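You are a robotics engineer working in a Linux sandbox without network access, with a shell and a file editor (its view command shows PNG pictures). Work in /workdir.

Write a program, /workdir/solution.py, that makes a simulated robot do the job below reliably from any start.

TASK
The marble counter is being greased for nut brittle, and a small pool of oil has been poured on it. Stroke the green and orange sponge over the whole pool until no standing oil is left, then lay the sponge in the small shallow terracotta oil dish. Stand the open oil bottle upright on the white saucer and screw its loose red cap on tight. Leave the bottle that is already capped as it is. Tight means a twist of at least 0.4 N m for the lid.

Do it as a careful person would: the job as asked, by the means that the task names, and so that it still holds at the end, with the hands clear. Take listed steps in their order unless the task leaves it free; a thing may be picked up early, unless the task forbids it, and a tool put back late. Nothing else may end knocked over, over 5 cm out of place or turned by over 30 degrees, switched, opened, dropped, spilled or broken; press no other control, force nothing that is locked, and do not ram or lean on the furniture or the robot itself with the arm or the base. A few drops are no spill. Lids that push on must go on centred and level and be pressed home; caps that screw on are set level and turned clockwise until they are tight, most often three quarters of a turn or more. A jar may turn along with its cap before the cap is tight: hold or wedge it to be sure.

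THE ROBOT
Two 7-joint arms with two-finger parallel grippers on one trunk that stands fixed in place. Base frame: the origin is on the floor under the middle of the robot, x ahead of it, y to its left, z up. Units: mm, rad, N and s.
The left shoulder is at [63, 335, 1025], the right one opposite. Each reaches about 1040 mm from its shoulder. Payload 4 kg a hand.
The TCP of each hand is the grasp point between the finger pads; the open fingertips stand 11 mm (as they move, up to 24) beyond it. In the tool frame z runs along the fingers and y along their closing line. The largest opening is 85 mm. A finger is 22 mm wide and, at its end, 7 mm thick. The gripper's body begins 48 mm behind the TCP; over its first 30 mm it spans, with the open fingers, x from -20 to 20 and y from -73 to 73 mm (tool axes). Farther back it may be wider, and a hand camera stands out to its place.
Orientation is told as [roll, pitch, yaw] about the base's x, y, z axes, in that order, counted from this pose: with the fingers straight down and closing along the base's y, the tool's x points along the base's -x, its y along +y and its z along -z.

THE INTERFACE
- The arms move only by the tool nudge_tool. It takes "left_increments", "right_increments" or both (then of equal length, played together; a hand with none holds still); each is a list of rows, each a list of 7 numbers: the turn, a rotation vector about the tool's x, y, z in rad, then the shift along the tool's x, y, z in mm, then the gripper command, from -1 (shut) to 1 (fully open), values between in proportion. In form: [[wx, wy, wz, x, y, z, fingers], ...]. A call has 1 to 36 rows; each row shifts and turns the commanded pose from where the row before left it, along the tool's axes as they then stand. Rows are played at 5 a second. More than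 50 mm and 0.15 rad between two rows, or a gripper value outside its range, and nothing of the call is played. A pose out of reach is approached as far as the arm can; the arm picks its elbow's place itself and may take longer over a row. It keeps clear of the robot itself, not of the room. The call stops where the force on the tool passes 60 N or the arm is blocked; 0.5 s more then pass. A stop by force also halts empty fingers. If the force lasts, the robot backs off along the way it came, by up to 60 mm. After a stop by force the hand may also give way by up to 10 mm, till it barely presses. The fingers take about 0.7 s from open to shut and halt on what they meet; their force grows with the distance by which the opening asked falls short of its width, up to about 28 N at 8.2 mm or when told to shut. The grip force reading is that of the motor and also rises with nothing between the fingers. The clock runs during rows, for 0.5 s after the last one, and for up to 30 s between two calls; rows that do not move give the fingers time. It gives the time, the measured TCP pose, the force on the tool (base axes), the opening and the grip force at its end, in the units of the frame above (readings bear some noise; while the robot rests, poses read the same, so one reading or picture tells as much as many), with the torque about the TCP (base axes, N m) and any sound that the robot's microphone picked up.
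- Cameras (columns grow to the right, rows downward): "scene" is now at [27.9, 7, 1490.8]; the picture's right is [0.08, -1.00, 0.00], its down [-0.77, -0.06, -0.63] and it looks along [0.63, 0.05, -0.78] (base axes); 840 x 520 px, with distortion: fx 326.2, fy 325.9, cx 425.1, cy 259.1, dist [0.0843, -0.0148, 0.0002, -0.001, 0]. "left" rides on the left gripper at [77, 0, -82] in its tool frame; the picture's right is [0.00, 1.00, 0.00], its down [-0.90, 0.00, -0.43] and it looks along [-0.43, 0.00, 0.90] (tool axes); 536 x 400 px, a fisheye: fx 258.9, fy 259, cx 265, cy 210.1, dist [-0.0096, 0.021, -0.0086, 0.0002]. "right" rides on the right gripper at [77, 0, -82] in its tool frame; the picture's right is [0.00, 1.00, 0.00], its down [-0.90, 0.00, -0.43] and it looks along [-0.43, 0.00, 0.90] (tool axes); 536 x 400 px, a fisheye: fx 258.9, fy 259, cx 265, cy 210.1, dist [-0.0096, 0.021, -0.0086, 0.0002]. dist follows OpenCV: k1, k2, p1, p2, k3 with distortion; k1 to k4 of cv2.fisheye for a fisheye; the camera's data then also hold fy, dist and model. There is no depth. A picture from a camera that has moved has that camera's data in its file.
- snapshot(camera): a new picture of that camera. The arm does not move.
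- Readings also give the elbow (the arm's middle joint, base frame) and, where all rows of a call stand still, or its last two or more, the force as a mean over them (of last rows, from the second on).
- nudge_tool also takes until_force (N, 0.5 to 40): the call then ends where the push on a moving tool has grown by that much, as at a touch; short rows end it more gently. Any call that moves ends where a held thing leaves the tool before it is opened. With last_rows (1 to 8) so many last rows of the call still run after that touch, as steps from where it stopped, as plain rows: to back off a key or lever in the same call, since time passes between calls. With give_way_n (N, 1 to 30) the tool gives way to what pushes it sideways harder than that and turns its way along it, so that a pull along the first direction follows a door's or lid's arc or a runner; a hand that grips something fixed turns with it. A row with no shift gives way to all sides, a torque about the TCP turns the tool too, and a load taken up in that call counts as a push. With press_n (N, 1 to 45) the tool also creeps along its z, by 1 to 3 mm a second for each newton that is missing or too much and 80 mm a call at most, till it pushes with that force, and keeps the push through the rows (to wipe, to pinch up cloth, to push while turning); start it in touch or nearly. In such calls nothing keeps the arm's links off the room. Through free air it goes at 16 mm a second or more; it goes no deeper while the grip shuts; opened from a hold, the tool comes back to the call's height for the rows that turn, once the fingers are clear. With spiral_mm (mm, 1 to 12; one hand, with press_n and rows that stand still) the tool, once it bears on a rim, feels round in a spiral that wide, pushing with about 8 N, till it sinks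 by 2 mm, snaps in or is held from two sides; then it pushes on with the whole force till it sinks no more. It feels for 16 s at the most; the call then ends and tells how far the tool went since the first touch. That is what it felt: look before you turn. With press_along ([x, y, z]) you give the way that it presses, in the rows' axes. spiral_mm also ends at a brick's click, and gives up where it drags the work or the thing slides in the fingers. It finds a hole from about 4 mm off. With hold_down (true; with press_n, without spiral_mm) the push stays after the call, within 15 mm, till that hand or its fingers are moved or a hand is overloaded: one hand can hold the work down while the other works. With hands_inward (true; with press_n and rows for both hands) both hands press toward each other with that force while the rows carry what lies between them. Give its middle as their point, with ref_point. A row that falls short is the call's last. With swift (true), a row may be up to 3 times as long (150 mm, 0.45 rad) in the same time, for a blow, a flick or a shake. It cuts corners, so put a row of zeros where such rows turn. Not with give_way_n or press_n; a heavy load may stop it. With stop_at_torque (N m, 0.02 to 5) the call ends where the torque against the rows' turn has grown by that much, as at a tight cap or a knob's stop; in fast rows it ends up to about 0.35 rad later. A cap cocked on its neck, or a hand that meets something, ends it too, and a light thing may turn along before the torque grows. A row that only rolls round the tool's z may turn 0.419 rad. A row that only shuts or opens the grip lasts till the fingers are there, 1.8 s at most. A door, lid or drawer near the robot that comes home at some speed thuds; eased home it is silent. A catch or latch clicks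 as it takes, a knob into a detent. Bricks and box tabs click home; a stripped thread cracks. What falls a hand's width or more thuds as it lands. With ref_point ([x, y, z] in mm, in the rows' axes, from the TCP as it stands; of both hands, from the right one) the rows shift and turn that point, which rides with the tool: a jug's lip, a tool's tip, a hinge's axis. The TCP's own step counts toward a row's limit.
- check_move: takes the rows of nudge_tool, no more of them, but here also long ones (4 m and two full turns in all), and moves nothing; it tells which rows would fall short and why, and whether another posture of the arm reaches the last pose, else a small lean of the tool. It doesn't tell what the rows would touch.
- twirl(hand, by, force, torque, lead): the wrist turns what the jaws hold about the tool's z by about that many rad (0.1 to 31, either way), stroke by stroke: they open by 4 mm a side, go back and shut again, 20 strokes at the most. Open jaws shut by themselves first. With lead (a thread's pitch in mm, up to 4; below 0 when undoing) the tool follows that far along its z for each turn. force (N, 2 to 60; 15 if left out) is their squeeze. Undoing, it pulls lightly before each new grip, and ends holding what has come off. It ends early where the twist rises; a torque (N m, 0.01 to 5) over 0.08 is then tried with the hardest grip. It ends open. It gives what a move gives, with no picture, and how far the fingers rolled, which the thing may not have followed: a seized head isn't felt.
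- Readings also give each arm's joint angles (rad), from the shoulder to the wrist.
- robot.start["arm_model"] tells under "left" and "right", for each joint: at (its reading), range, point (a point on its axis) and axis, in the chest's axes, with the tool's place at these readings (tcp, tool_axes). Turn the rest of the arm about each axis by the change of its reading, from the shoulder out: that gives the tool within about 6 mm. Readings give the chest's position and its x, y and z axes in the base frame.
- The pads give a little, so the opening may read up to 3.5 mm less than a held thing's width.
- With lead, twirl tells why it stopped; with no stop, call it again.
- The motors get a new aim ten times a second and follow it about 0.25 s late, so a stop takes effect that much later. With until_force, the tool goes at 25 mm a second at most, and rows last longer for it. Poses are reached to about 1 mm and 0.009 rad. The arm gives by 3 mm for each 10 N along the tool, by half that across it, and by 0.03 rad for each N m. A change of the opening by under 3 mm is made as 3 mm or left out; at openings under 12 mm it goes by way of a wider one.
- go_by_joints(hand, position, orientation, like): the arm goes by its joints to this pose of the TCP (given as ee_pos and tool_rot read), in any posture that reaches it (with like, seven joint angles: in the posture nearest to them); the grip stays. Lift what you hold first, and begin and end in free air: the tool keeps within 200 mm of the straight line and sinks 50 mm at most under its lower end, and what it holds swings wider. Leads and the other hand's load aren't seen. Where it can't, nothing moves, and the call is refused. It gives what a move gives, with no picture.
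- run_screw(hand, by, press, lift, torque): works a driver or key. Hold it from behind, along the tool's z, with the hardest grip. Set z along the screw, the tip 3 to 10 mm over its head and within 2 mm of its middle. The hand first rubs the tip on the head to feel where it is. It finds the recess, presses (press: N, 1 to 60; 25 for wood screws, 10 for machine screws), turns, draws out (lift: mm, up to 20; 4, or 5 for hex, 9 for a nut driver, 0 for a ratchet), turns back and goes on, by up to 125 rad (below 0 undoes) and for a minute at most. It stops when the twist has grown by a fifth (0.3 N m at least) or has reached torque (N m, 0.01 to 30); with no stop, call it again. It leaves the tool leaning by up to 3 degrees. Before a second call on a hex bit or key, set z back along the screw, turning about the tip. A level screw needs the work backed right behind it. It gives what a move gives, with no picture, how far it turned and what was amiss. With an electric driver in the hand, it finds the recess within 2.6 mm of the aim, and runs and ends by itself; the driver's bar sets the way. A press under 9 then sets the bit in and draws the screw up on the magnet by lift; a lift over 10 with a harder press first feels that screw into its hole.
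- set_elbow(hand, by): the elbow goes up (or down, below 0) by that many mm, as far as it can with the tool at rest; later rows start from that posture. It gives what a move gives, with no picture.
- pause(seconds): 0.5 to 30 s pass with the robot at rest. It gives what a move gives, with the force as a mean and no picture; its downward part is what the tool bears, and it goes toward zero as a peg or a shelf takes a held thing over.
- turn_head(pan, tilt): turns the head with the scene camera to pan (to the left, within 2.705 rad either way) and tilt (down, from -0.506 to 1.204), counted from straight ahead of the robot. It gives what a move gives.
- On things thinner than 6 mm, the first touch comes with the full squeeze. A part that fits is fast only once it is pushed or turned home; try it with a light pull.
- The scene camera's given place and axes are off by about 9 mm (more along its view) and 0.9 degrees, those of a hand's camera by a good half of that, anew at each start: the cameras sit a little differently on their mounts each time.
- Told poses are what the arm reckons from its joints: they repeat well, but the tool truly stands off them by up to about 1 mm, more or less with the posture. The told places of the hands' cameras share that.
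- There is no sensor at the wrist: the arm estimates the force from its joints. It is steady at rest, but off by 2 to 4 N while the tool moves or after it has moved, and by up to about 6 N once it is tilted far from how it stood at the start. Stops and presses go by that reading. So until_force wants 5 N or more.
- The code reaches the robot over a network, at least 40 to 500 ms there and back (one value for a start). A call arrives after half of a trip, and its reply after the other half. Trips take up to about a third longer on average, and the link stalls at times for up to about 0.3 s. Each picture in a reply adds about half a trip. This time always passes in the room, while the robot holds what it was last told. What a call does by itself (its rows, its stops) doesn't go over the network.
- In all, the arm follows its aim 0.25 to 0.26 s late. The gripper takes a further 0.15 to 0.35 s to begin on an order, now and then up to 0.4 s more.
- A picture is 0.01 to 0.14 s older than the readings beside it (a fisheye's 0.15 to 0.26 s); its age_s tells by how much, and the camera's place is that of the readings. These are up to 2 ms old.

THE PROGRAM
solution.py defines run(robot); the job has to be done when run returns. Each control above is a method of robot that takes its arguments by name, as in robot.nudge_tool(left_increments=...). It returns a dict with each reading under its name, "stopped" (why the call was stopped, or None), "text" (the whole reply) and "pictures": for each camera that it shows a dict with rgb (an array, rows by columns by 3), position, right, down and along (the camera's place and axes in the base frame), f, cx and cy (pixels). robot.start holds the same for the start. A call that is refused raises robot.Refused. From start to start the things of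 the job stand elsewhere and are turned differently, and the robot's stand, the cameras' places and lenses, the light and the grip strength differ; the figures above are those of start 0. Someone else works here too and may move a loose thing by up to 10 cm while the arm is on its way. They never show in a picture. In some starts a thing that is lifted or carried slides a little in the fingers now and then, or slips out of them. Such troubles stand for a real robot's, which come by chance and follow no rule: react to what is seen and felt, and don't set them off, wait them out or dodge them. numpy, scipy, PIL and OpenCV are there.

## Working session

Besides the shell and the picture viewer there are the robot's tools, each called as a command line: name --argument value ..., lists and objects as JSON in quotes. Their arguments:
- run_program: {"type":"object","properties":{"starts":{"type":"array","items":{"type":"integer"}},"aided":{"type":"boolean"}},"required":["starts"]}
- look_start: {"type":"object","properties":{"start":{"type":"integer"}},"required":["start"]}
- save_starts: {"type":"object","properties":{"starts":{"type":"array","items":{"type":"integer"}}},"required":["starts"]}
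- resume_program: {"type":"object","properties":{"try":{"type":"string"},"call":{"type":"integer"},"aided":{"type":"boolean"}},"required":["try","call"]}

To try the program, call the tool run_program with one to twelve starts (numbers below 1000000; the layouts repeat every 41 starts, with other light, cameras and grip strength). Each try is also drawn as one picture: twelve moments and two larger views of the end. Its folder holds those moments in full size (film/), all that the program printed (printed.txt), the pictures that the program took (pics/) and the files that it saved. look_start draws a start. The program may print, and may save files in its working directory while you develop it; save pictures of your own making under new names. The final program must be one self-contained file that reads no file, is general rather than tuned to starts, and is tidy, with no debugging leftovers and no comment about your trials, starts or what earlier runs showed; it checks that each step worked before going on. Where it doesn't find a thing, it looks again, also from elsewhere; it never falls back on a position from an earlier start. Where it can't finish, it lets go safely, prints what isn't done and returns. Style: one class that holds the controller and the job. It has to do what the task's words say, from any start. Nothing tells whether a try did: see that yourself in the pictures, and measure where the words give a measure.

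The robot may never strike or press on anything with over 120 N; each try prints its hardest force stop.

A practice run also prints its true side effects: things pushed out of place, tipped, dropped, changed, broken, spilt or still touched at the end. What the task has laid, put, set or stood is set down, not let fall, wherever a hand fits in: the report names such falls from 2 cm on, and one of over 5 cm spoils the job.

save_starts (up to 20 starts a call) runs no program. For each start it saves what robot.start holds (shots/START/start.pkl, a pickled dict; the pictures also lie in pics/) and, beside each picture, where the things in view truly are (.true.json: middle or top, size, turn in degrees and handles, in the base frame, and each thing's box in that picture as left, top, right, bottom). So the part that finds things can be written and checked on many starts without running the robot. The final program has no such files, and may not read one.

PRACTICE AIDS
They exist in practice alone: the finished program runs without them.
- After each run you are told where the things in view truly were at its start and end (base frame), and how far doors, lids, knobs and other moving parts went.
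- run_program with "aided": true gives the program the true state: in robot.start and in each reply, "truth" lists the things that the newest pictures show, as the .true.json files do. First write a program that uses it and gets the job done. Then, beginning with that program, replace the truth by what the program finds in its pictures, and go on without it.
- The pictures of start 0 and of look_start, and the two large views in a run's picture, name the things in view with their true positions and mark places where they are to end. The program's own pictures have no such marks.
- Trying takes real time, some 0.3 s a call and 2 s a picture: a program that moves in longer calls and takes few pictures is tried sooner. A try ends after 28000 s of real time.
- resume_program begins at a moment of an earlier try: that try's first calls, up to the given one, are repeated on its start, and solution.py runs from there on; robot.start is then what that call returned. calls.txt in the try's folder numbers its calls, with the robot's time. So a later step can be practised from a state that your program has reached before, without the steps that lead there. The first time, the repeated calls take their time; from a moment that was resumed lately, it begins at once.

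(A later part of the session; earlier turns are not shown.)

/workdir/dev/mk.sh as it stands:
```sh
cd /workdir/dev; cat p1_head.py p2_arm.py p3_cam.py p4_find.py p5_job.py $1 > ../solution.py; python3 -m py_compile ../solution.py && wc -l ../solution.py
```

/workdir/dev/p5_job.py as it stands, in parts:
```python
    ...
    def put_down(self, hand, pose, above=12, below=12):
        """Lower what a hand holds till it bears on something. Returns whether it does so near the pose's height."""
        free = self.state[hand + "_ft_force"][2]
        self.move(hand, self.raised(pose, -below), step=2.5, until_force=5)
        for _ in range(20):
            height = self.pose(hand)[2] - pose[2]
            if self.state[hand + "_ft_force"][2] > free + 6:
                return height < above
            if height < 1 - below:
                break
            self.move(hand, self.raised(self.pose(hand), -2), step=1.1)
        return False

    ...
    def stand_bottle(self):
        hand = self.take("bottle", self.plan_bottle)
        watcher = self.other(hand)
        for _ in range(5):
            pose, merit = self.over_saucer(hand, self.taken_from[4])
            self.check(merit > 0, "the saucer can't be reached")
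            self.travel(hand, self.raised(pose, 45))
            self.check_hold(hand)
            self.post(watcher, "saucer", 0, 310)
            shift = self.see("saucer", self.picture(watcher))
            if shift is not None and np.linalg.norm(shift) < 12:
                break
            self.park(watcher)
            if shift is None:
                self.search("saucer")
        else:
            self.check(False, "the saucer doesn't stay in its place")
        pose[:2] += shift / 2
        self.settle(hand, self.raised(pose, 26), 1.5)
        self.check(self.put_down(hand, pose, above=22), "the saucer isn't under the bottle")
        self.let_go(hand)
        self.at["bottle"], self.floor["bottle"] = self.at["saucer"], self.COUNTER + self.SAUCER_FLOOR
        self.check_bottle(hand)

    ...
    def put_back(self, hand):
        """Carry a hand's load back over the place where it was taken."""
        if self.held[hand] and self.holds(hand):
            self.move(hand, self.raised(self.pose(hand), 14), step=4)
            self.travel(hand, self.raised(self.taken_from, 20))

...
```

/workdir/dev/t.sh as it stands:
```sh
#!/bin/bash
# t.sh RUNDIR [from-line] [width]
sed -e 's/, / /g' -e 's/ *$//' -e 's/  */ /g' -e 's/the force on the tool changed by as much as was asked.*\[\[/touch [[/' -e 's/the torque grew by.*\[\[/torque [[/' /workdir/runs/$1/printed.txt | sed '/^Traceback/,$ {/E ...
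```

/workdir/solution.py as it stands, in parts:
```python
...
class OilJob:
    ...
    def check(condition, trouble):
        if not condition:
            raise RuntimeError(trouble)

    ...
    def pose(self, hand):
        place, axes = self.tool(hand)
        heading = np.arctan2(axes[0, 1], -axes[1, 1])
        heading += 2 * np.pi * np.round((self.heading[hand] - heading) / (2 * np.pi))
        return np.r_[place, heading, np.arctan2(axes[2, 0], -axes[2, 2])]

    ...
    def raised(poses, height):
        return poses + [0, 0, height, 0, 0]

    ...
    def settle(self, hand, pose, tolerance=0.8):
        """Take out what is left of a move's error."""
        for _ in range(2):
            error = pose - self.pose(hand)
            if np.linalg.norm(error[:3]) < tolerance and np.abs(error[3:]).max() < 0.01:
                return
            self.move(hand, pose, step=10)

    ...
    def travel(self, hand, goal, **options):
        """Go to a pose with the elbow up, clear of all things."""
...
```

resume_program --try "026_start40" --call 94 --aided true

```text
start 40: the program ran to its end; ended at 170 s after 3 calls; force stops 0; side effects: oil bottle is still touched; picture: runs/028_start40/film.png
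truly, at the start (base frame, mm): polishing pad middle [551.0, -132.0, 946.0]; board oil dish middle [675.0, -39.0, 941.0], turned -154.0 degrees; oil bottle middle [805.0, -50.0, 1029.0], turned -95.0 degrees; saucer middle [415.0, -145.0, 938.0], turned -90.0 degrees; hob front left knob middle [490.0, 160.0, 950.0], turned to 0.0 degrees (shut 0.0, open 160.0); curtain ring middle [332.0, 121.0, 870.0], slid to 0.0 (shut 0.0, open 160.0); hob back left knob middle [610.0, 160.0, 950.0], turned to 0.0 degrees (shut 0.0, open 160.0); curtain ring middle [332.0, 212.0, 870.0], slid to 0.0 (shut 0.0, open 241.0); curtain ring middle [332.0, -15.0, 870.0], slid to 0.0 (shut 0.0, open 80.0); curtain ring middle [332.0, 344.0, 870.0], slid to 0.0 (shut 0.0, open 321.0)
truly, at the end (base frame, mm): polishing pad middle [673.0, -41.0, 968.0]; board oil dish middle [675.0, -39.0, 941.0], turned -154.0 degrees; oil bottle middle [416.0, -147.0, 1035.0], turned -85.0 degrees; saucer middle [415.0, -145.0, 938.0], turned -90.0 degrees; hob front left knob middle [490.0, 160.0, 950.0], turned to 0.0 degrees (shut 0.0, open 160.0); curtain ring middle [332.0, -15.0, 870.0], slid to 0.0 (shut 0.0, open 80.0); curtain ring middle [332.0, 121.0, 870.0], slid to 0.0 (shut 0.0, open 160.0); hob back left knob middle [610.0, 160.0, 950.0], turned to 0.0 degrees (shut 0.0, open 160.0); curtain ring middle [332.0, 212.0, 870.0], slid to 0.0 (shut 0.0, open 241.0); lid middle [720.0, -150.0, 938.0], turned -90.0 degrees; hob back right knob middle [730.0, 160.0, 950.0], turned to 0.0 degrees (shut 0.0, open 160.0); curtain ring middle [332.0, 344.0, 870.0], slid to 0.0 (shut 0.0, open 321.0); vinegar bottle middle [837.0, 36.0, 1029.0], turned -80.0 degrees; lid middle [837.0, 36.0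, 1123.0], turned -80.0 degrees; gas cock middle [418.0, 320.0, 737.0], turned to 0.0 degrees (shut 0.0, open 90.0)
truly, parts that move: hob front left knob turns from 0 (shut) to 160 (open) degrees: 0 at the start, 0 to 0 on the way, 0 at the end; curtain ring slides from 0 (shut) to 160 (open) mm: 0 at the start, 0 to 0 on the way, 0 at the end; hob back left knob turns from 0 (shut) to 160 (open) degrees: 0 at the start, 0 to 0 on the way, 0 at the end; curtain ring slides from 0 (shut) to 241 (open) mm: 0 at the start, 0 to 0 on the way, 0 at the end; curtain ring slides from 0 (shut) to 80 (open) mm: 0 at the start, 0 to 0 on the way, 0 at the end; curtain ring slides from 0 (shut) to 321 (open) mm: 0 at the start, 0 to 0 on the way, 0 at the end; hob back right knob turns from 0 (shut) to 160 (open) degrees: 0 at the start, 0 to 0 on the way, 0 at the end; gas cock turns from 0 (shut) to 90 (open) degrees: 0 at the start, 0 to 0 on the way, 0 at the end
{'time': 168.9, 'right_ee_pos': [414.1, -143.4, 1142.4], 'right_tool_rot': [0.009, 1.145, -1.74], 'right_ft_force': [1.1, 0.5, -0.7], 'right_grip_width': 24.8, 'right_grip_force': 31.7, 'stopped': "stopped in row 3 (right hand): the force on the tool changed by as much as was asked; the commanded pose now lies on the row's line, as far along as the tool got"}
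left {'name': 'oil bottle', 'centre': [416.0, -147.0, 1035.0], 'tilt': 1}
left {'name': 'saucer', 'centre': [415.0, -145.0, 938.0], 'tilt': 0}
right {'name': 'oil bottle', 'centre': [416.0, -147.0, 1035.0], 'tilt': 1}
right {'name': 'saucer', 'centre': [415.0, -145.0, 938.0], 'tilt': 0}
{'right_ee_pos': [414.0, -143.4, 1142.4], 'right_ft_force': [1.2, 0.5, -0.7], 'right_grip_width': 24.8}
```

resume_program --try "026_start40" --call 96 --aided true

```text
start 40: the program ran to its end; ended at 173 s after 3 calls; force stops 0; side effects: oil bottle is still touched; picture: runs/029_start40/film.png
truly, at the start (base frame, mm): polishing pad middle [551.0, -132.0, 946.0]; board oil dish middle [675.0, -39.0, 941.0], turned -154.0 degrees; oil bottle middle [805.0, -50.0, 1029.0], turned -95.0 degrees; saucer middle [415.0, -145.0, 938.0], turned -90.0 degrees; hob front left knob middle [490.0, 160.0, 950.0], turned to 0.0 degrees (shut 0.0, open 160.0); curtain ring middle [332.0, 121.0, 870.0], slid to 0.0 (shut 0.0, open 160.0); hob back left knob middle [610.0, 160.0, 950.0], turned to 0.0 degrees (shut 0.0, open 160.0); curtain ring middle [332.0, 212.0, 870.0], slid to 0.0 (shut 0.0, open 241.0); curtain ring middle [332.0, -15.0, 870.0], slid to 0.0 (shut 0.0, open 80.0); curtain ring middle [332.0, 344.0, 870.0], slid to 0.0 (shut 0.0, open 321.0)
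truly, at the end (base frame, mm): polishing pad middle [673.0, -41.0, 968.0]; board oil dish middle [675.0, -39.0, 941.0], turned -154.0 degrees; oil bottle middle [415.0, -148.0, 1034.0], turned -85.0 degrees; saucer middle [415.0, -145.0, 938.0], turned -90.0 degrees; hob front left knob middle [490.0, 160.0, 950.0], turned to 0.0 degrees (shut 0.0, open 160.0); curtain ring middle [332.0, -15.0, 870.0], slid to 0.0 (shut 0.0, open 80.0); curtain ring middle [332.0, 121.0, 870.0], slid to 0.0 (shut 0.0, open 160.0); hob back left knob middle [610.0, 160.0, 950.0], turned to 0.0 degrees (shut 0.0, open 160.0); curtain ring middle [332.0, 212.0, 870.0], slid to 0.0 (shut 0.0, open 241.0); lid middle [720.0, -150.0, 938.0], turned -90.0 degrees; hob back right knob middle [730.0, 160.0, 950.0], turned to 0.0 degrees (shut 0.0, open 160.0); curtain ring middle [332.0, 344.0, 870.0], slid to 0.0 (shut 0.0, open 321.0); vinegar bottle middle [837.0, 36.0, 1029.0], turned -80.0 degrees; lid middle [837.0, 36.0, 1123.0], turned -80.0 degrees; gas cock middle [418.0, 320.0, 737.0], turned to 0.0 degrees (shut 0.0, open 90.0)
truly, parts that move: hob front left knob turns from 0 (shut) to 160 (open) degrees: 0 at the start, 0 to 0 on the way, 0 at the end; curtain ring slides from 0 (shut) to 160 (open) mm: 0 at the start, 0 to 0 on the way, 0 at the end; hob back left knob turns from 0 (shut) to 160 (open) degrees: 0 at the start, 0 to 0 on the way, 0 at the end; curtain ring slides from 0 (shut) to 241 (open) mm: 0 at the start, 0 to 0 on the way, 0 at the end; curtain ring slides from 0 (shut) to 80 (open) mm: 0 at the start, 0 to 0 on the way, 0 at the end; curtain ring slides from 0 (shut) to 321 (open) mm: 0 at the start, 0 to 0 on the way, 0 at the end; hob back right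 knob turns from 0 (shut) to 160 (open) degrees: 0 at the start, 0 to 0 on the way, 0 at the end; gas cock turns from 0 (shut) to 90 (open) degrees: 0 at the start, 0 to 0 on the way, 0 at the end
{'time': 170.9, 'right_ee_pos': [414.4, -143.8, 1142.2], 'right_tool_rot': [-0.009, 1.145, -1.756], 'right_ft_force': [1.0, -0.1, 7.3], 'right_grip_width': 24.8, 'right_grip_force': 31.7, 'stopped': None}
left {'name': 'oil bottle', 'centre': [415.0, -148.0, 1034.0], 'tilt': 1}
left {'name': 'saucer', 'centre': [415.0, -145.0, 938.0], 'tilt': 0}
right {'name': 'oil bottle', 'centre': [415.0, -148.0, 1034.0], 'tilt': 1}
right {'name': 'saucer', 'centre': [415.0, -145.0, 938.0], 'tilt': 0}
{'right_ee_pos': [414.4, -143.8, 1142.2], 'right_ft_force': [1.0, -0.2, 7.4], 'right_grip_width': 24.8}
```

```bash
cd /workdir; cp dev/clean_026.py solution.py
```

```text
(no output)
```

```bash
cd /workdir; for d in runs/02[015]_start* runs/01[6-9]_start*; do n=$(basename $d); echo "$n: $(dev/t.sh $n 1 170 | grep "INHAND bottle" | sed 's/.*INHAND bottle//; s/ at .*//' | tr '\n' ' ' | cut -c1-150) | $(dev/t.sh $n 1 170 | grep "put_down bottle" | sed 's/.*put_down bottle//' | cut -c1-28| tr '\n' ' ') | $(dev/t.sh $n 1 170 | grep "grip .* 0 -> 2[0-9]" | sed 's/.*->//' | cut -c1-14| tr '\n' ' ')"; done 2>/dev/null
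```

```text
020_start11:  [-76.2 0.1 33.4 0. ]  |  True [0.2 0.6 0.2] [-1.0 -1  | 
020_start14:  |  | 
020_start15:  [-85.4 0.6 56.5 0. ]  [-111. -11. 112.8 0. ]  [-66.6 -0.1 48.1 0. ]  |  True [ 0.1 -0.4 -0.2] [-1.5  | 
020_start16:  [-76.8 0.5 33.6 0. ]  |  True [-0.3 -1.2 1.2] [1.8 -  | 
020_start17:  [-77.1 1.1 30.3 1. ]  [-84.3 -0.7 31.6 1. ]  |  True [0.4 1.5 6.5] [3.4 -0.  | 
020_start18:  [-68.7 -0.4 47.9 1. ]  |  True [ 0.5 -0.9 0. ] [0.6 -  | 
020_start19:  |  | 
020_start2:  [-63.5 -0.3 51.3 0. ]  |  True [ 1.4 -1.1 -0.8] [2.2   | 
020_start20:  [-78.1 0.9 28.9 0. ]  |  True [-0.2 0.4 0. ] [2.1 2.  | 
020_start21:  [-76.5 0.5 32.9 0. ]  |  True [-0.6 -0.4 0.6] [1.3 1  | 
020_start5:  [-66.8 0.1 49.2 0. ]  |  True [-1. -1. -0.6] [-2.4 2  | 
020_start6:  [-78.5 0. 27.2 0. ]  |  True [-0.1 0. -1. ] [-2.5 1  | 
021_start22:  [-68.2 0.6 56.9 1. ]  |  True [-0.3 -0.3 7.5] [3.5 -  | 
021_start23:  [-76.2 -0.8 32.5 1. ]  |  True [0.2 0.9 0.1] [-0.1 2.  | 
021_start24:  [-76.6 0.6 31. 1. ]  |  True [ 0.7 -0.1 0.2] [0.4 -  | 
021_start25:  [-107.9 1.2 52.6 0. ]  [-75.7 0.4 36.3 0. ]  |  True [-0.2 -0.5 0.2] [0.2 0  | 
021_start26:  [-75.6 -0. 34.8 0. ]  |  True [ 0.1 -0.9 -0.6] [-0.9  | 
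021_start27:  [-76.6 0.3 33.3 1. ]  |  True [ 0. -0.4 0.9] [2.2 -0  | 
021_start28:  [-89.5 1.2 40. 1. ]  |  True [ 0.8 0.2 15.7] [0.1 2  | 
021_start29:  [-67. -0.2 47.6 0. ]  |  True [ 0.5 -0.9 -1.2] [1.5   | 
021_start45:  [-78.7 -0.2 24.8 0. ]  |  True [0.1 0.3 0.1] [-2.8 2.  | 
021_start55:  [-75. -0. 37.4 1. ]  |  True [-0.6 -0.2 1. ] [0.1 2  | 
021_start59:  [-79.4 0. 58.1 0. ]  |  True [ 0.4 -0.1 15.7] [-1.7  | 
021_start60:  [-78.8 -0.7 25.5 0. ]  [-81.3 0.1 26.7 0. ]  |  True [-0.4 -0.4 2.7] [0.6 0  | 
025_start42:  [-81.1 0.2 20.1 0. ]  |  True [-0.3 0.6 0.6] [-4.3 1  | 
025_start44:  [-76.1 0.4 32.3 0. ]  |  True [ 0.7 1. -0.3] [0.7 1.  | 
025_start48:  [-76.1 -0.9 33.9 0. ]  |  True [ 0.1 -0.5 1. ] [-2.5   | 
025_start49:  [-76.5 -0.1 32.1 0. ]  |  True [ 1.3 -0.6 0.2] [0.4 -  | 
025_start51:  [-77.3 1. 33.1 0. ]  |  True [ 0.5 -0.1 1.5] [-0.6   | 
025_start54:  [-77. -0. 29.1 0. ]  |  True [ 0.3 -0.8 1. ] [2.3 1  | 
025_start57:  [-75.5 -1.3 34.3 0. ]  |  True [-0.3 1.3 0. ] [-0.3 -  | 
025_start63:  [-70.4 -0.1 43.4 1. ]  |  True [ 0.1 -0. 0. ] [-1.7 2  | 
025_start67:  [-76.6 0. 32.7 1. ]  |  True [-0.6 0.1 -0.2] [-4.1   | 
025_start70:  [-82. 1.1 5.8 0. ]  |  True [-0. -0.5 -1.5] [-1.8   | 
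016_start1:  [-64.8 -0.3 51.7 0. ]  |  True [-0. 0.2 0.9]  | 
016_start2:  [-64.8 0.2 53.5 0. ]  [-69.2 0.2 55.5 1. ]  |  True [ 0.1 -0.5 5.5]  | 
016_start3:  [-75.4 0.3 34. 0. ]  [-80.1 -0.1 34.4 1. ]  |  True [0.3 0.3 4.5]  | 
016_start4:  [-75.2 -0.2 36.4 1. ]  [-75.9 -0.2 33.5 0. ]  [-87.2 -1.1 37.9 0. ]  |  True [-0.4 -0.4 0.1]  True [-0.2 0.2 -0.1]  False [-0.3 0.6 12.2]  | 
016_start5:  [-67.7 -0.2 49.3 0. ]  |  True [ 1.1 -0.6 -0.2]  | 
016_start6:  [-76.8 -0.9 31.9 0. ]  |  True [ 0.3 0.9 -0.4]  | 
017_start5:  |  | 
018_start10:  [-76. -0.1 33.1 0. ]  |  True [-0.2 0.7 -0.7]  | 
018_start11:  [-76.2 0.6 33.1 0. ]  |  True [ 0.4 -0.1 -0.2]  | 
018_start12:  [-73.7 -0.7 39.5 0. ]  |  True [ 0.3 -0.6 0.7]  | 
018_start13:  [-76.4 0.8 32.8 0. ]  |  True [-0.3 -0.7 0.5]  | 
018_start2:  [-64. 0.1 51.6 0. ]  [-70. 0.9 55.2 0. ]  |  True [ 0.4 -0.6 13.2]  | 
018_start3:  [-76.1 0.2 32.9 1. ]  |  True [0.4 0.6 1.2]  | 
018_start4:  [-79. -1.1 24.6 0. ]  |  True [ 0. -0.5 -0.1]  | 
018_start5:  [-67.1 0.3 49.5 1. ]  |  True [ 0.7 -0.2 -0.1]  | 
018_start6:  [-76.3 -1.5 32.7 0. ]  |  True [ 0.2 -0.3 -0.7]  | 
018_start7:  [-76. -0.2 33.8 0. ]  |  True [0.3 0.8 0.7]  | 
018_start8:  [-75.3 0.2 33.6 1. ]  |  True [ 0.3 -0.1 0.5]  | 
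018_start9:  [-70.3 -0.2 45. 0. ]  [-73.3 0.1 46.3 0. ]  |  True [-0.4 -0.1 3.7]  | 
019_start11:  |  | 
```

```bash
cd /workdir; ls runs | wc -l; grep -l "left the tool\|isn't in the" runs/*/printed.txt | while read f; do echo "$f: $(grep -a "While" $f | cut -c1-150 | head -3 | tr '\n' '|')"; done; echo; for d in runs/02[015]_start* runs/01[89]_start*; do n=$(basename $d); echo "$n: S $(dev/t.sh $n 1 170 | grep "INHAND sponge" | sed 's/.*INHAND sponge//; s/ at .*//' | tr '\n' ' ' | tr -s ' '| cut -c1-90) | C $(dev/t.sh $n 1 170 | grep "INHAND cap" | sed 's/.*INHAND cap//; s/ at .*//' | tr '\n' ' ' | tr -s ' '| cut -c1-70)"; done 2>/dev/null
```

```text
90
runs/018_start8/printed.txt: While screwing the cap on: the cap hasn't taken the thread.|While putting back: the right hand was stopped: stopped in row 11 (right hand): the held thing left the tool; the commanded pose is now the measured o|While screwing the cap on: the bottle is nowhere to be seen.|
runs/020_start15/printed.txt: While standing the bottle on the saucer: the left hand was stopped: stopped in row 5 (left hand): the held thing left the tool; the commanded pose is |
runs/021_start25/printed.txt: While standing the bottle on the saucer: the right hand was stopped: stopped in row 7 (right hand): the held thing left the tool; the commanded pose i|
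runs/026_start40/printed.txt: While standing the bottle on the saucer: the saucer isn't under the bottle.|While putting back: the right hand was stopped: stopped in row 15 (right hand): the held thing left the tool; the commanded pose is now the measured o|

020_start11: S  [ 0.6 -0.3 24.1 0. ] [ 0.3 -0.8 18.3 0. ]  | C  [ 2.4 -0.3 19. 1. ] 
020_start14: S  [-1.5 0. 23.5 0. ] [-0.9 0.2 19.4 0. ] [-2.1 0. 23.3 0. ] [-1.7 -0.2 20.5 0. ] [-1.2 -0.  | C 
020_start15: S  [ 0.3 -0.8 23.2 0. ] [-0.8 0.6 18.3 0. ]  | C  [ 0.8 0.6 17.9 0. ] 
020_start16: S  [-1.2 0.3 22.8 0. ] [-0.1 0.1 18.1 0. ]  | C  [-0.4 -0.1 20.1 1. ] 
020_start17: S  [-3.7 0.5 22.4 0. ] [-1.3 0.2 17.3 0. ]  | C  [ 0.5 0.2 21.5 0. ] 
020_start18: S  [ 0.1 -0.3 24.8 0. ] [-0.4 -0.7 18.5 0. ]  | C  [ 1.9 -0.3 19.2 0. ] 
020_start19: S  | C 
020_start2: S  [-0.4 -0.1 23.9 0. ] [ 0.2 -0. 18.4 0. ]  | C  [-1. -0.4 20.2 1. ] 
020_start20: S  [-1.9 0.3 23.4 0. ] [-1.8 -0.1 20.8 0. ] [-1.3 0.2 17.2 0. ] [-2.5 -0.3 22.7 0. ] [-1.6 - | C  [ 1.2 0.3 20.1 0. ] 
020_start21: S  [-0.4 -0.8 24.7 0. ] [ 1.4 -0.9 19. 0. ]  | C  [ 0.5 -0.3 21. 0. ] 
020_start5: S  [-0.9 0.2 23.3 0. ] [-0.6 -0. 18.1 0. ]  | C  [ 0.3 0.2 18.3 0. ] 
020_start6: S  [-2.6 -0.1 22.3 0. ] [-1.7 1.2 18.1 0. ]  | C  [-0.4 -1. 23.1 0. ] 
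021_start22: S  [-3. -0.1 25.4 0. ] [-2. 0.1 19.9 0. ]  | C  [ 3.2 0.1 18.4 0. ] 
021_start23: S  [-1.9 0.4 23.3 0. ] [-0.3 0.4 17.9 0. ]  | C  [ 0.9 0.1 18.9 1. ] 
021_start24: S  [-3.6 0.3 23. 0. ] [-1.9 -0.2 19.2 0. ]  | C  [ 0.1 0.3 21.8 1. ] 
021_start25: S  [ 0.6 -0.9 24.1 0. ] [ 0.5 0.8 18.1 0. ]  | C  [ 3.4 0.6 19.2 0. ] 
021_start26: S  [-0.1 -0.5 24.8 0. ] [ 0.7 0.2 18.8 0. ]  | C  [ 0.9 -0.5 18.1 1. ] 
021_start27: S  [-2.4 0.3 20.7 0. ] [-2.6 0.7 23.9 0. ] [-1. -0.5 18.5 0. ]  | C  [ 1.7 -0.5 19.8 0. ] 
021_start28: S  [-1.1 0.3 24.5 0. ]  | C  [ 0.3 0.7 22.1 0. ] 
021_start29: S  [-1.2 -0.5 24.4 0. ] [ 0. 0.3 19.5 0. ]  | C  [ 0.2 -0.1 20.8 0. ] 
021_start45: S  [ 0. -0.3 24. 0. ] [ 0.3 0.1 18.9 0. ]  | C  [ 1.3 -0.5 19.9 0. ] 
021_start55: S  [-1. -0.5 22.6 0. ] [ 0.4 -0.3 18.1 0. ]  | C  [ 2.1 0.2 20. 0. ] 
021_start59: S  [ 1.1 -0.1 24.6 0. ] [ 1.1 -0.6 18.5 0. ]  | C  [ 0.4 -1.8 19.5 0. ] 
021_start60: S  [-2.2 -0.2 23. 0. ] [-1.3 0. 18.4 0. ]  | C  [ 0.7 -0.7 19.9 0. ] 
025_start42: S  [-0.6 -0.3 23.6 0. ] [-0.6 0.6 18.1 0. ]  | C  [ 2.4 0.6 17.8 0. ] 
025_start44: S  [-1.2 0.1 23.6 0. ] [-0.2 -0.4 18.9 0. ]  | C  [-1.4 -0.7 22.2 0. ] 
025_start48: S  [-5.1 0. 22.4 0. ] [-3. -1.2 17.4 0. ]  | C  [-3.4 0.1 23.4 0. ] 
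025_start49: S  [-3.5 -0.5 22.4 0. ] [-2.1 -0.2 19.9 0. ]  | C  [-3.3 -0.5 21.9 0. ] 
025_start51: S  [-2.5 0.1 23.8 0. ] [-1.6 1.2 17.7 0. ]  | C  [-4.3 0.5 22.9 0. ] 
025_start54: S  [-2.2 1.3 24.5 0. ] [-0.1 1.3 19.1 0. ]  | C  [-0.4 -0.5 20.9 0. ] 
025_start57: S  [-3.5 -0.2 22.6 0. ] [-0.9 -0.7 17.9 0. ]  | C  [ 1.1 -0.3 19.5 0. ] [ 2.4 -0.5 17. 1. ] 
025_start63: S  [-1.4 0.4 23.4 0. ] [-0.4 -0.2 18.5 0. ]  | C  [-0.1 -0.6 21.4 0. ] 
025_start67: S  [-1.9 -0.1 22.7 0. ] [-0.9 0.1 19.2 0. ]  | C  [ 0.5 0.1 21.5 0. ] 
025_start70: S  [-2. -0.4 23.3 0. ] [-0.3 0.4 18.1 0. ]  | C  [ 1.8 0.9 20.3 0. ] 
018_start10: S  [-1.1 -0. 24.2 0. ] [-0.6 0.7 20.2 0. ]  | C  [-2.9 -0.1 23.9 0. ] [-13.6 -2.5 38.9 40. ] [-18.5 16.5 21.6 31. ] 
018_start11: S  [ 1.1 0.6 24.5 0. ] [ 1.9 -0.2 14.1 0. ] [ 0.9 -0.1 18.8 0. ] [ 1.3 -0.2 24.2 0. ] [ 1.1  | C  [ 1.5 0.1 18.3 0. ] 
018_start12: S  [-1.6 -0. 23.5 0. ] [-0.3 -0.8 19.4 0. ]  | C  [ 1. -0.7 21.7 0. ] 
018_start13: S  [-3.9 -0.4 21.7 0. ]  | C  [ 0.1 0.6 22.1 1. ] 
018_start2: S  [-1.1 -0.2 23.9 0. ] [-1. 0.3 20.6 0. ]  | C  [-0.1 0.2 21.6 0. ] [-12.9 -5.9 38.8 40. ] [-14.3 -4.2 39.1 43. ] 
018_start3: S  [-2.3 0.5 23.3 0. ] [-1.6 -0. 19.2 0. ]  | C  [-2.1 -0.1 22.5 0. ] [-2.8 0.4 21.5 4. ] [-3. 0.5 21.7 0. ] 
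018_start4: S  [ 1.1 -0.1 24.4 0. ] [ 1. -0.2 17.8 0. ]  | C  [ 1.5 -0.4 20.7 1. ] 
018_start5: S  [-1.4 -0. 23.5 0. ] [-0.3 -0.5 18.6 0. ]  | C  [-0.6 0.2 17.9 0. ] 
018_start6: S  [-1.6 -0.3 23.6 0. ] [ 1.3 0.5 17. 0. ]  | C  [-1.1 -1.2 21.7 0. ] 
018_start7: S  [-3.4 -0.6 21.4 0. ] [-0.4 -0.6 14. 0. ] [-1.9 -0.8 17.1 0. ] [-3.9 -0.5 20.7 0. ] [-2.3  | C  [-0.2 -0. 20.9 0. ] 
018_start8: S  [-1.3 0.8 23.6 0. ] [-0.7 -0.3 19.3 0. ]  | C  [ 1. 0.3 21.6 0. ] [-30.5 -97.9 -12.3 0. ] [-12.9 -97.6 -99.7 0. ] [ 
018_start9: S  [-2.7 -0.5 23.1 0. ]  | C  [ 0.4 -0. 19.3 0. ] [ 0.9 -0.1 15.7 2. ] [ 0.2 -0.1 19.7 0. ] [-0. 0.
019_start11: S  | C 
```

```bash
cd /workdir/dev; python3 - <<'E'
s=open('p5_job.py').read()
def rep(a,b):
    global s
    assert s.count(a)==1,a
    s=s.replace(a,b)
rep('''        self.settle(hand, self.raised(pose, 26), 1.5)
        self.check(self.put_down(hand, pose, above=22), "the saucer isn't under the bottle")
''','''        # A bottle that has slid down in the fingers touches the saucer that much earlier.
        self.settle(hand, self.raised(pose, self.LIFT + 2), 1.5)
        self.check(self.put_down(hand, pose, above=self.LIFT + 4), "the saucer isn't under the bottle")
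''')
rep('''        for _ in range(20):
            height = self.pose(hand)[2] - pose[2]''','''        for _ in range(35):
            height = self.pose(hand)[2] - pose[2]''')
rep('self.travel(hand, self.raised(self.taken_from, 20))','self.travel(hand, self.raised(self.taken_from, self.LIFT))')
open('p5_job.py','w').write(s)
E
sh mk.sh dbg.py; grep -n "INHAND\|def put_down" ../solution.py | head; cd ..; dev/t.sh 025_start42 1 170 | grep "grip "
```

```text
1315 ../solution.py
898:    def put_down(self, hand, pose, above=12, below=12):
1243:                    if self.rel is None or np.abs(rel - self.rel).max() > 2.5: self.log('   INHAND', nm, rel, 'at', t['centre']); self.rel = rel
1305:    def put_down(self, hand, pose, **k):
[64 t121] grip right 44.0 -> 45.5 F 6.7 [ 424.2 -104.2 965.4]
[103 t201] grip right 0.0 -> 25.9 F 30.8 [ 830.4 13.2 1112.3]
[136 t266] grip left 0 -> 65.5 F 31.1 [ 287.4 -143. 1001.3]
[152 t291] grip right 0.0 -> 31.5 F 30.4 [ 617.6 -150.3 956. ]
[170 t326] grip right 46 -> 45.8 F 0.0 [ 285.4 -145.7 1147.7]
[172 t330] grip right 0 -> 31.1 F 31.3 [ 285.1 -144.1 1148.4]
[178 t345] grip right 0 -> 31.1 F 30.8 [ 284.8 -143.6 1148.1]
[185 t360] grip right 0 -> 31.1 F 31.2 [ 284.6 -143.5 1147.1]
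```

run_program --starts '[40,28]' --aided true

```text
start 40: the program ran to its end; ended at 328 s after 180 calls; force stops 0; side effects: none; picture: runs/030_start40/film.png
truly, at the start (base frame, mm): polishing pad middle [551.0, -132.0, 946.0]; board oil dish middle [675.0, -39.0, 941.0], turned -154.0 degrees; oil bottle middle [805.0, -50.0, 1029.0], turned -95.0 degrees; saucer middle [415.0, -145.0, 938.0], turned -90.0 degrees; hob front left knob middle [490.0, 160.0, 950.0], turned to 0.0 degrees (shut 0.0, open 160.0); curtain ring middle [332.0, 121.0, 870.0], slid to 0.0 (shut 0.0, open 160.0); hob back left knob middle [610.0, 160.0, 950.0], turned to 0.0 degrees (shut 0.0, open 160.0); curtain ring middle [332.0, 212.0, 870.0], slid to 0.0 (shut 0.0, open 241.0); curtain ring middle [332.0, -15.0, 870.0], slid to 0.0 (shut 0.0, open 80.0); curtain ring middle [332.0, 344.0, 870.0], slid to 0.0 (shut 0.0, open 321.0)
truly, at the end (base frame, mm): polishing pad middle [673.0, -40.0, 968.0]; board oil dish middle [675.0, -39.0, 941.0], turned -154.0 degrees; oil bottle middle [417.0, -147.0, 1034.0], turned -79.0 degrees; saucer middle [415.0, -145.0, 938.0], turned -90.0 degrees; lid middle [417.0, -147.0, 1128.0], turned 139.0 degrees; curtain ring middle [332.0, 448.0, 870.0], slid to 0.0 (shut 0.0, open 401.0); curtain ring middle [332.0, 344.0, 870.0], slid to 0.0 (shut 0.0, open 321.0); curtain ring middle [332.0, 567.0, 870.0], slid to 0.0 (shut 0.0, open 481.0); hob front left knob middle [490.0, 160.0, 950.0], turned to 0.0 degrees (shut 0.0, open 160.0); curtain ring middle [332.0, 212.0, 870.0], slid to 0.0 (shut 0.0, open 241.0); curtain ring middle [332.0, 652.0, 870.0], slid to 0.0 (shut 0.0, open 562.0)
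truly, parts that move: hob front left knob turns from 0 (shut) to 160 (open) degrees: 0 at the start, 0 to 0 on the way, 0 at the end; curtain ring slides from 0 (shut) to 160 (open) mm: 0 at the start, 0 to 0 on the way, 0 at the end; hob back left knob turns from 0 (shut) to 160 (open) degrees: 0 at the start, 0 to 0 on the way, 0 at the end; curtain ring slides from 0 (shut) to 241 (open) mm: 0 at the start, 0 to 0 on the way, 0 at the end; curtain ring slides from 0 (shut) to 80 (open) mm: 0 at the start, 0 to 0 on the way, 0 at the end; curtain ring slides from 0 (shut) to 321 (open) mm: 0 at the start, 0 to 0 on the way, 0 at the end; curtain ring slides from 0 (shut) to 401 (open) mm: 0 at the start, 0 to 0 on the way, 0 at the end; curtain ring slides from 0 (shut) to 481 (open) mm: 0 at the start, 0 to 0 on the way, 0 at the end

start 28: the program ran to its end; ended at 394 s after 176 calls; force stops 0; side effects: none; picture: runs/030_start28/film.png
truly, at the start (base frame, mm): polishing pad middle [570.0, -71.0, 946.0]; board oil dish middle [671.0, 106.0, 941.0], turned 77.0 degrees; oil bottle middle [795.0, -74.0, 1029.0], turned 60.0 degrees; saucer middle [417.0, -28.0, 938.0], turned 176.0 degrees; hob front left knob middle [490.0, 260.0, 950.0], turned to 0.0 degrees (shut 0.0, open 160.0); curtain ring middle [332.0, 85.0, 870.0], slid to 0.0 (shut 0.0, open 80.0); curtain ring middle [332.0, 221.0, 870.0], slid to 0.0 (shut 0.0, open 160.0); curtain ring middle [332.0, 312.0, 870.0], slid to 0.0 (shut 0.0, open 241.0); hob back left knob middle [610.0, 260.0, 950.0], turned to 0.0 degrees (shut 0.0, open 160.0)
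truly, at the end (base frame, mm): polishing pad middle [669.0, 105.0, 968.0]; board oil dish middle [671.0, 106.0, 941.0], turned 77.0 degrees; oil bottle middle [418.0, -28.0, 1034.0], turned 74.0 degrees; saucer middle [417.0, -28.0, 938.0], turned 176.0 degrees; hob front left knob middle [490.0, 260.0, 950.0], turned to 0.0 degrees (shut 0.0, open 160.0); curtain ring middle [332.0, 444.0, 870.0], slid to 0.0 (shut 0.0, open 321.0); curtain ring middle [332.0, 312.0, 870.0], slid to 0.0 (shut 0.0, open 241.0); curtain ring middle [332.0, 548.0, 870.0], slid to 0.0 (shut 0.0, open 401.0); lid middle [418.0, -28.0, 1129.0], turned -33.0 degrees; curtain ring middle [332.0, 221.0, 870.0], slid to 0.0 (shut 0.0, open 160.0); hob back left knob middle [610.0, 260.0, 950.0], turned to 0.0 degrees (shut 0.0, open 160.0)
truly, parts that move: hob front left knob turns from 0 (shut) to 160 (open) degrees: 0 at the start, 0 to 0 on the way, 0 at the end; curtain ring slides from 0 (shut) to 80 (open) mm: 0 at the start, 0 to 0 on the way, 0 at the end; curtain ring slides from 0 (shut) to 160 (open) mm: 0 at the start, 0 to 0 on the way, 0 at the end; curtain ring slides from 0 (shut) to 241 (open) mm: 0 at the start, 0 to 0 on the way, 0 at the end; hob back left knob turns from 0 (shut) to 160 (open) degrees: 0 at the start, 0 to 0 on the way, 0 at the end; curtain ring slides from 0 (shut) to 321 (open) mm: 0 at the start, 0 to 0 on the way, 0 at the end; curtain ring slides from 0 (shut) to 401 (open) mm: 0 at the start, 0 to 0 on the way, 0 at the end; hob back right knob turns from 0 (shut) to 160 (open) degrees: 0 at the start, 0 to 0 on the way, 0 at the end
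```

```bash
cd /workdir; for s in 40 28; do echo == $s; dev/t.sh 030_start$s 1 170 | grep "While\|job is\|INHAND bottle\|put_down\|grip .* 0.0\|Error"; done; for n in 020_start15 021_start25; do echo == $n; dev/t.sh $n 1 190 | grep -B6 -A6 "left the tool" | head -24; done
```

```text
== 40
[86 t157] grip right 0.0 -> 25.6 F 32.0 [ 806.9 -47.7 1112.5]
[87 t159] INHAND bottle [-77.6 -0.3 31. 0. ] at [806.0 -50.0 1065.0]
[95 t178] put_down bottle True [0.2 0.1 0. ] [0.3 2.3 9.5]
[124 t225] grip right 0.0 -> 31.7 F 31.4 [ 717.4 -148.3 957.2]
[135 t244] put_down cap True [ 0.3 -0. 9.4] [1.0 -0.8 7.2]
The job is done.
== 28
[88 t196] grip right 0.0 -> 26.1 F 30.4 [ 794.4 -73.6 1112.4]
[89 t199] INHAND bottle [-75.9 -0.3 33.2 0. ] at [795.0 -73.0 1065.0]
[96 t219] put_down bottle True [0.1 0.5 0.2] [-0.5 1.2 3.9]
[125 t274] grip left 0.0 -> 31.2 F 31.1 [714.6 -48.2 958. ]
[136 t296] put_down cap True [0.3 0.5 8.3] [-2.6 3.0 7.5]
[143 t314] grip left 46 -> 46.5 F 0.0 [ 419.7 -22.1 1149. ]
The job is done.
== 020_start15
[73 t132] plan bottle left [ 879.8 57. 1112. ] [-10. 57.] 139
[78 t147] find bottle ['l'] [879.6 55.9] err [-0.4 -0.1] score [1.02]
[81 t150] find bottle ['l'] [880. 55.4] err [ 0. -0.6] score [1.03]
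[84 t154] grip left 0.0 -> 26.4 F 28.1 [ 879.6 55.1 1111.3]
[85 t155] INHAND bottle [-85.4 0.6 56.5 0. ] at [881.0 55.0 1029.0]
[86 t157] INHAND bottle [-111. -11. 112.8 0. ] at [871.0 54.0 1029.0]
[86 t157] stopped: row 5 (left hand): the held thing left the tool; the commanded pose is now the measured one [[-1.0 -1.0 -0.5]]
[86 t157] ARM left [ 834.6 53.5 1183.4] [-17.7 57.1] err [491.3 194.6 21.4] elbow [-16.8 -62.4 -11.1] [0.621 0.663 0.579 0.995 -0.592 0.593 0.3]
While standing the bottle on the saucer: the left hand was stopped: stopped in row 5 (left hand): the held thing left the tool; the commanded pose is now the measured one.
[89 t166] plan bottle left [ 834.6 53.5 1112. ] [-65. 78.] 145
[93 t176] find bottle ['l'] [869.7 55.2] err [-1.3 1.2] score [0.95]
[94 t178] plan bottle left [ 869.7 55.2 1112. ] [-10. 54.] 138
[98 t187] find bottle ['l'] [870.6 54.2] err [-0.4 0.2] score [1.04]
[101 t190] find bottle ['l'] [870.6 54. ] err [-0.4 0. ] score [1.06]
[104 t194] grip left 0.0 -> 26.4 F 29.0 [ 870.8 53.4 1111.7]
== 021_start25
[81 t152] plan bottle right [ 710.7 -51.1 1112. ] [80. 63.] 181
[83 t164] go_by_joints left None
[87 t170] find bottle ['r'] [710.7 -49.7] err [-0.3 2.3] score [1.05]
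[90 t173] find bottle ['r'] [710.7 -49.7] err [-0.3 2.3] score [1.05]
[93 t178] grip right 0.0 -> 26.5 F 33.0 [ 711.1 -49.7 1112.6]
[94 t179] INHAND bottle [-107.9 1.2 52.6 0. ] at [712.0 -52.0 1029.0]
[94 t179] stopped: row 7 (right hand): the held thing left the tool; the commanded pose is now the measured one [[0.3 -2.4 -1.4]]
While standing the bottle on the saucer: the right hand was stopped: stopped in row 7 (right hand): the held thing left the tool; the commanded pose is now the measured one.
[97 t188] SEARCH bottle
[99 t189] find bottle ['s'] [710.1 -49.3] err [-1.9 2.7] score [0.62]
[99 t189] plan bottle right [ 710.1 -49.3 1112. ] [80. 63.] 181
[103 t198] find bottle ['r'] [711.6 -49. ] err [-0.4 3. ] score [1.03]
[106 t201] find bottle ['r'] [711.9 -49.2] err [-0.1 2.8] score [1.05]
[109 t205] grip right 0.0 -> 26.1 F 32.8 [ 711.8 -49.5 1112.5]
```

```bash
cd /workdir/dev; sh mk.sh; awk 'length>120' ../solution.py; cp ../solution.py clean_031.py; python3 -c "
import numpy as np
r=np.random.default_rng(7); L=r.permutation(41)
S=[int(l+41*r.integers(30,20000)) for l in L]
print(S[:12],S[12:24],S[24:36],S[36:]); print(L)"
```

```text
1194 ../solution.py
[675448, 516395, 362614, 422156, 219231, 408038, 311858, 203891, 814497, 10884, 80807, 158761] [794654, 567833, 723267, 165498, 591510, 303795, 401635, 4292, 506855, 680863, 544621, 127690] [438326, 220328, 791226, 722017, 153710, 418648, 770666, 694842, 580876, 525028, 35736, 608568] [388928, 76168, 201426, 444297, 596274]
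[14  0 10 20  4  6 12 39 32 19 37  9 33 24 27 22  3 26 40 28 13 17 18 16
 36 35  8  7  1 38 30 15 29 23 25  5  2 31 34 21 11]
```

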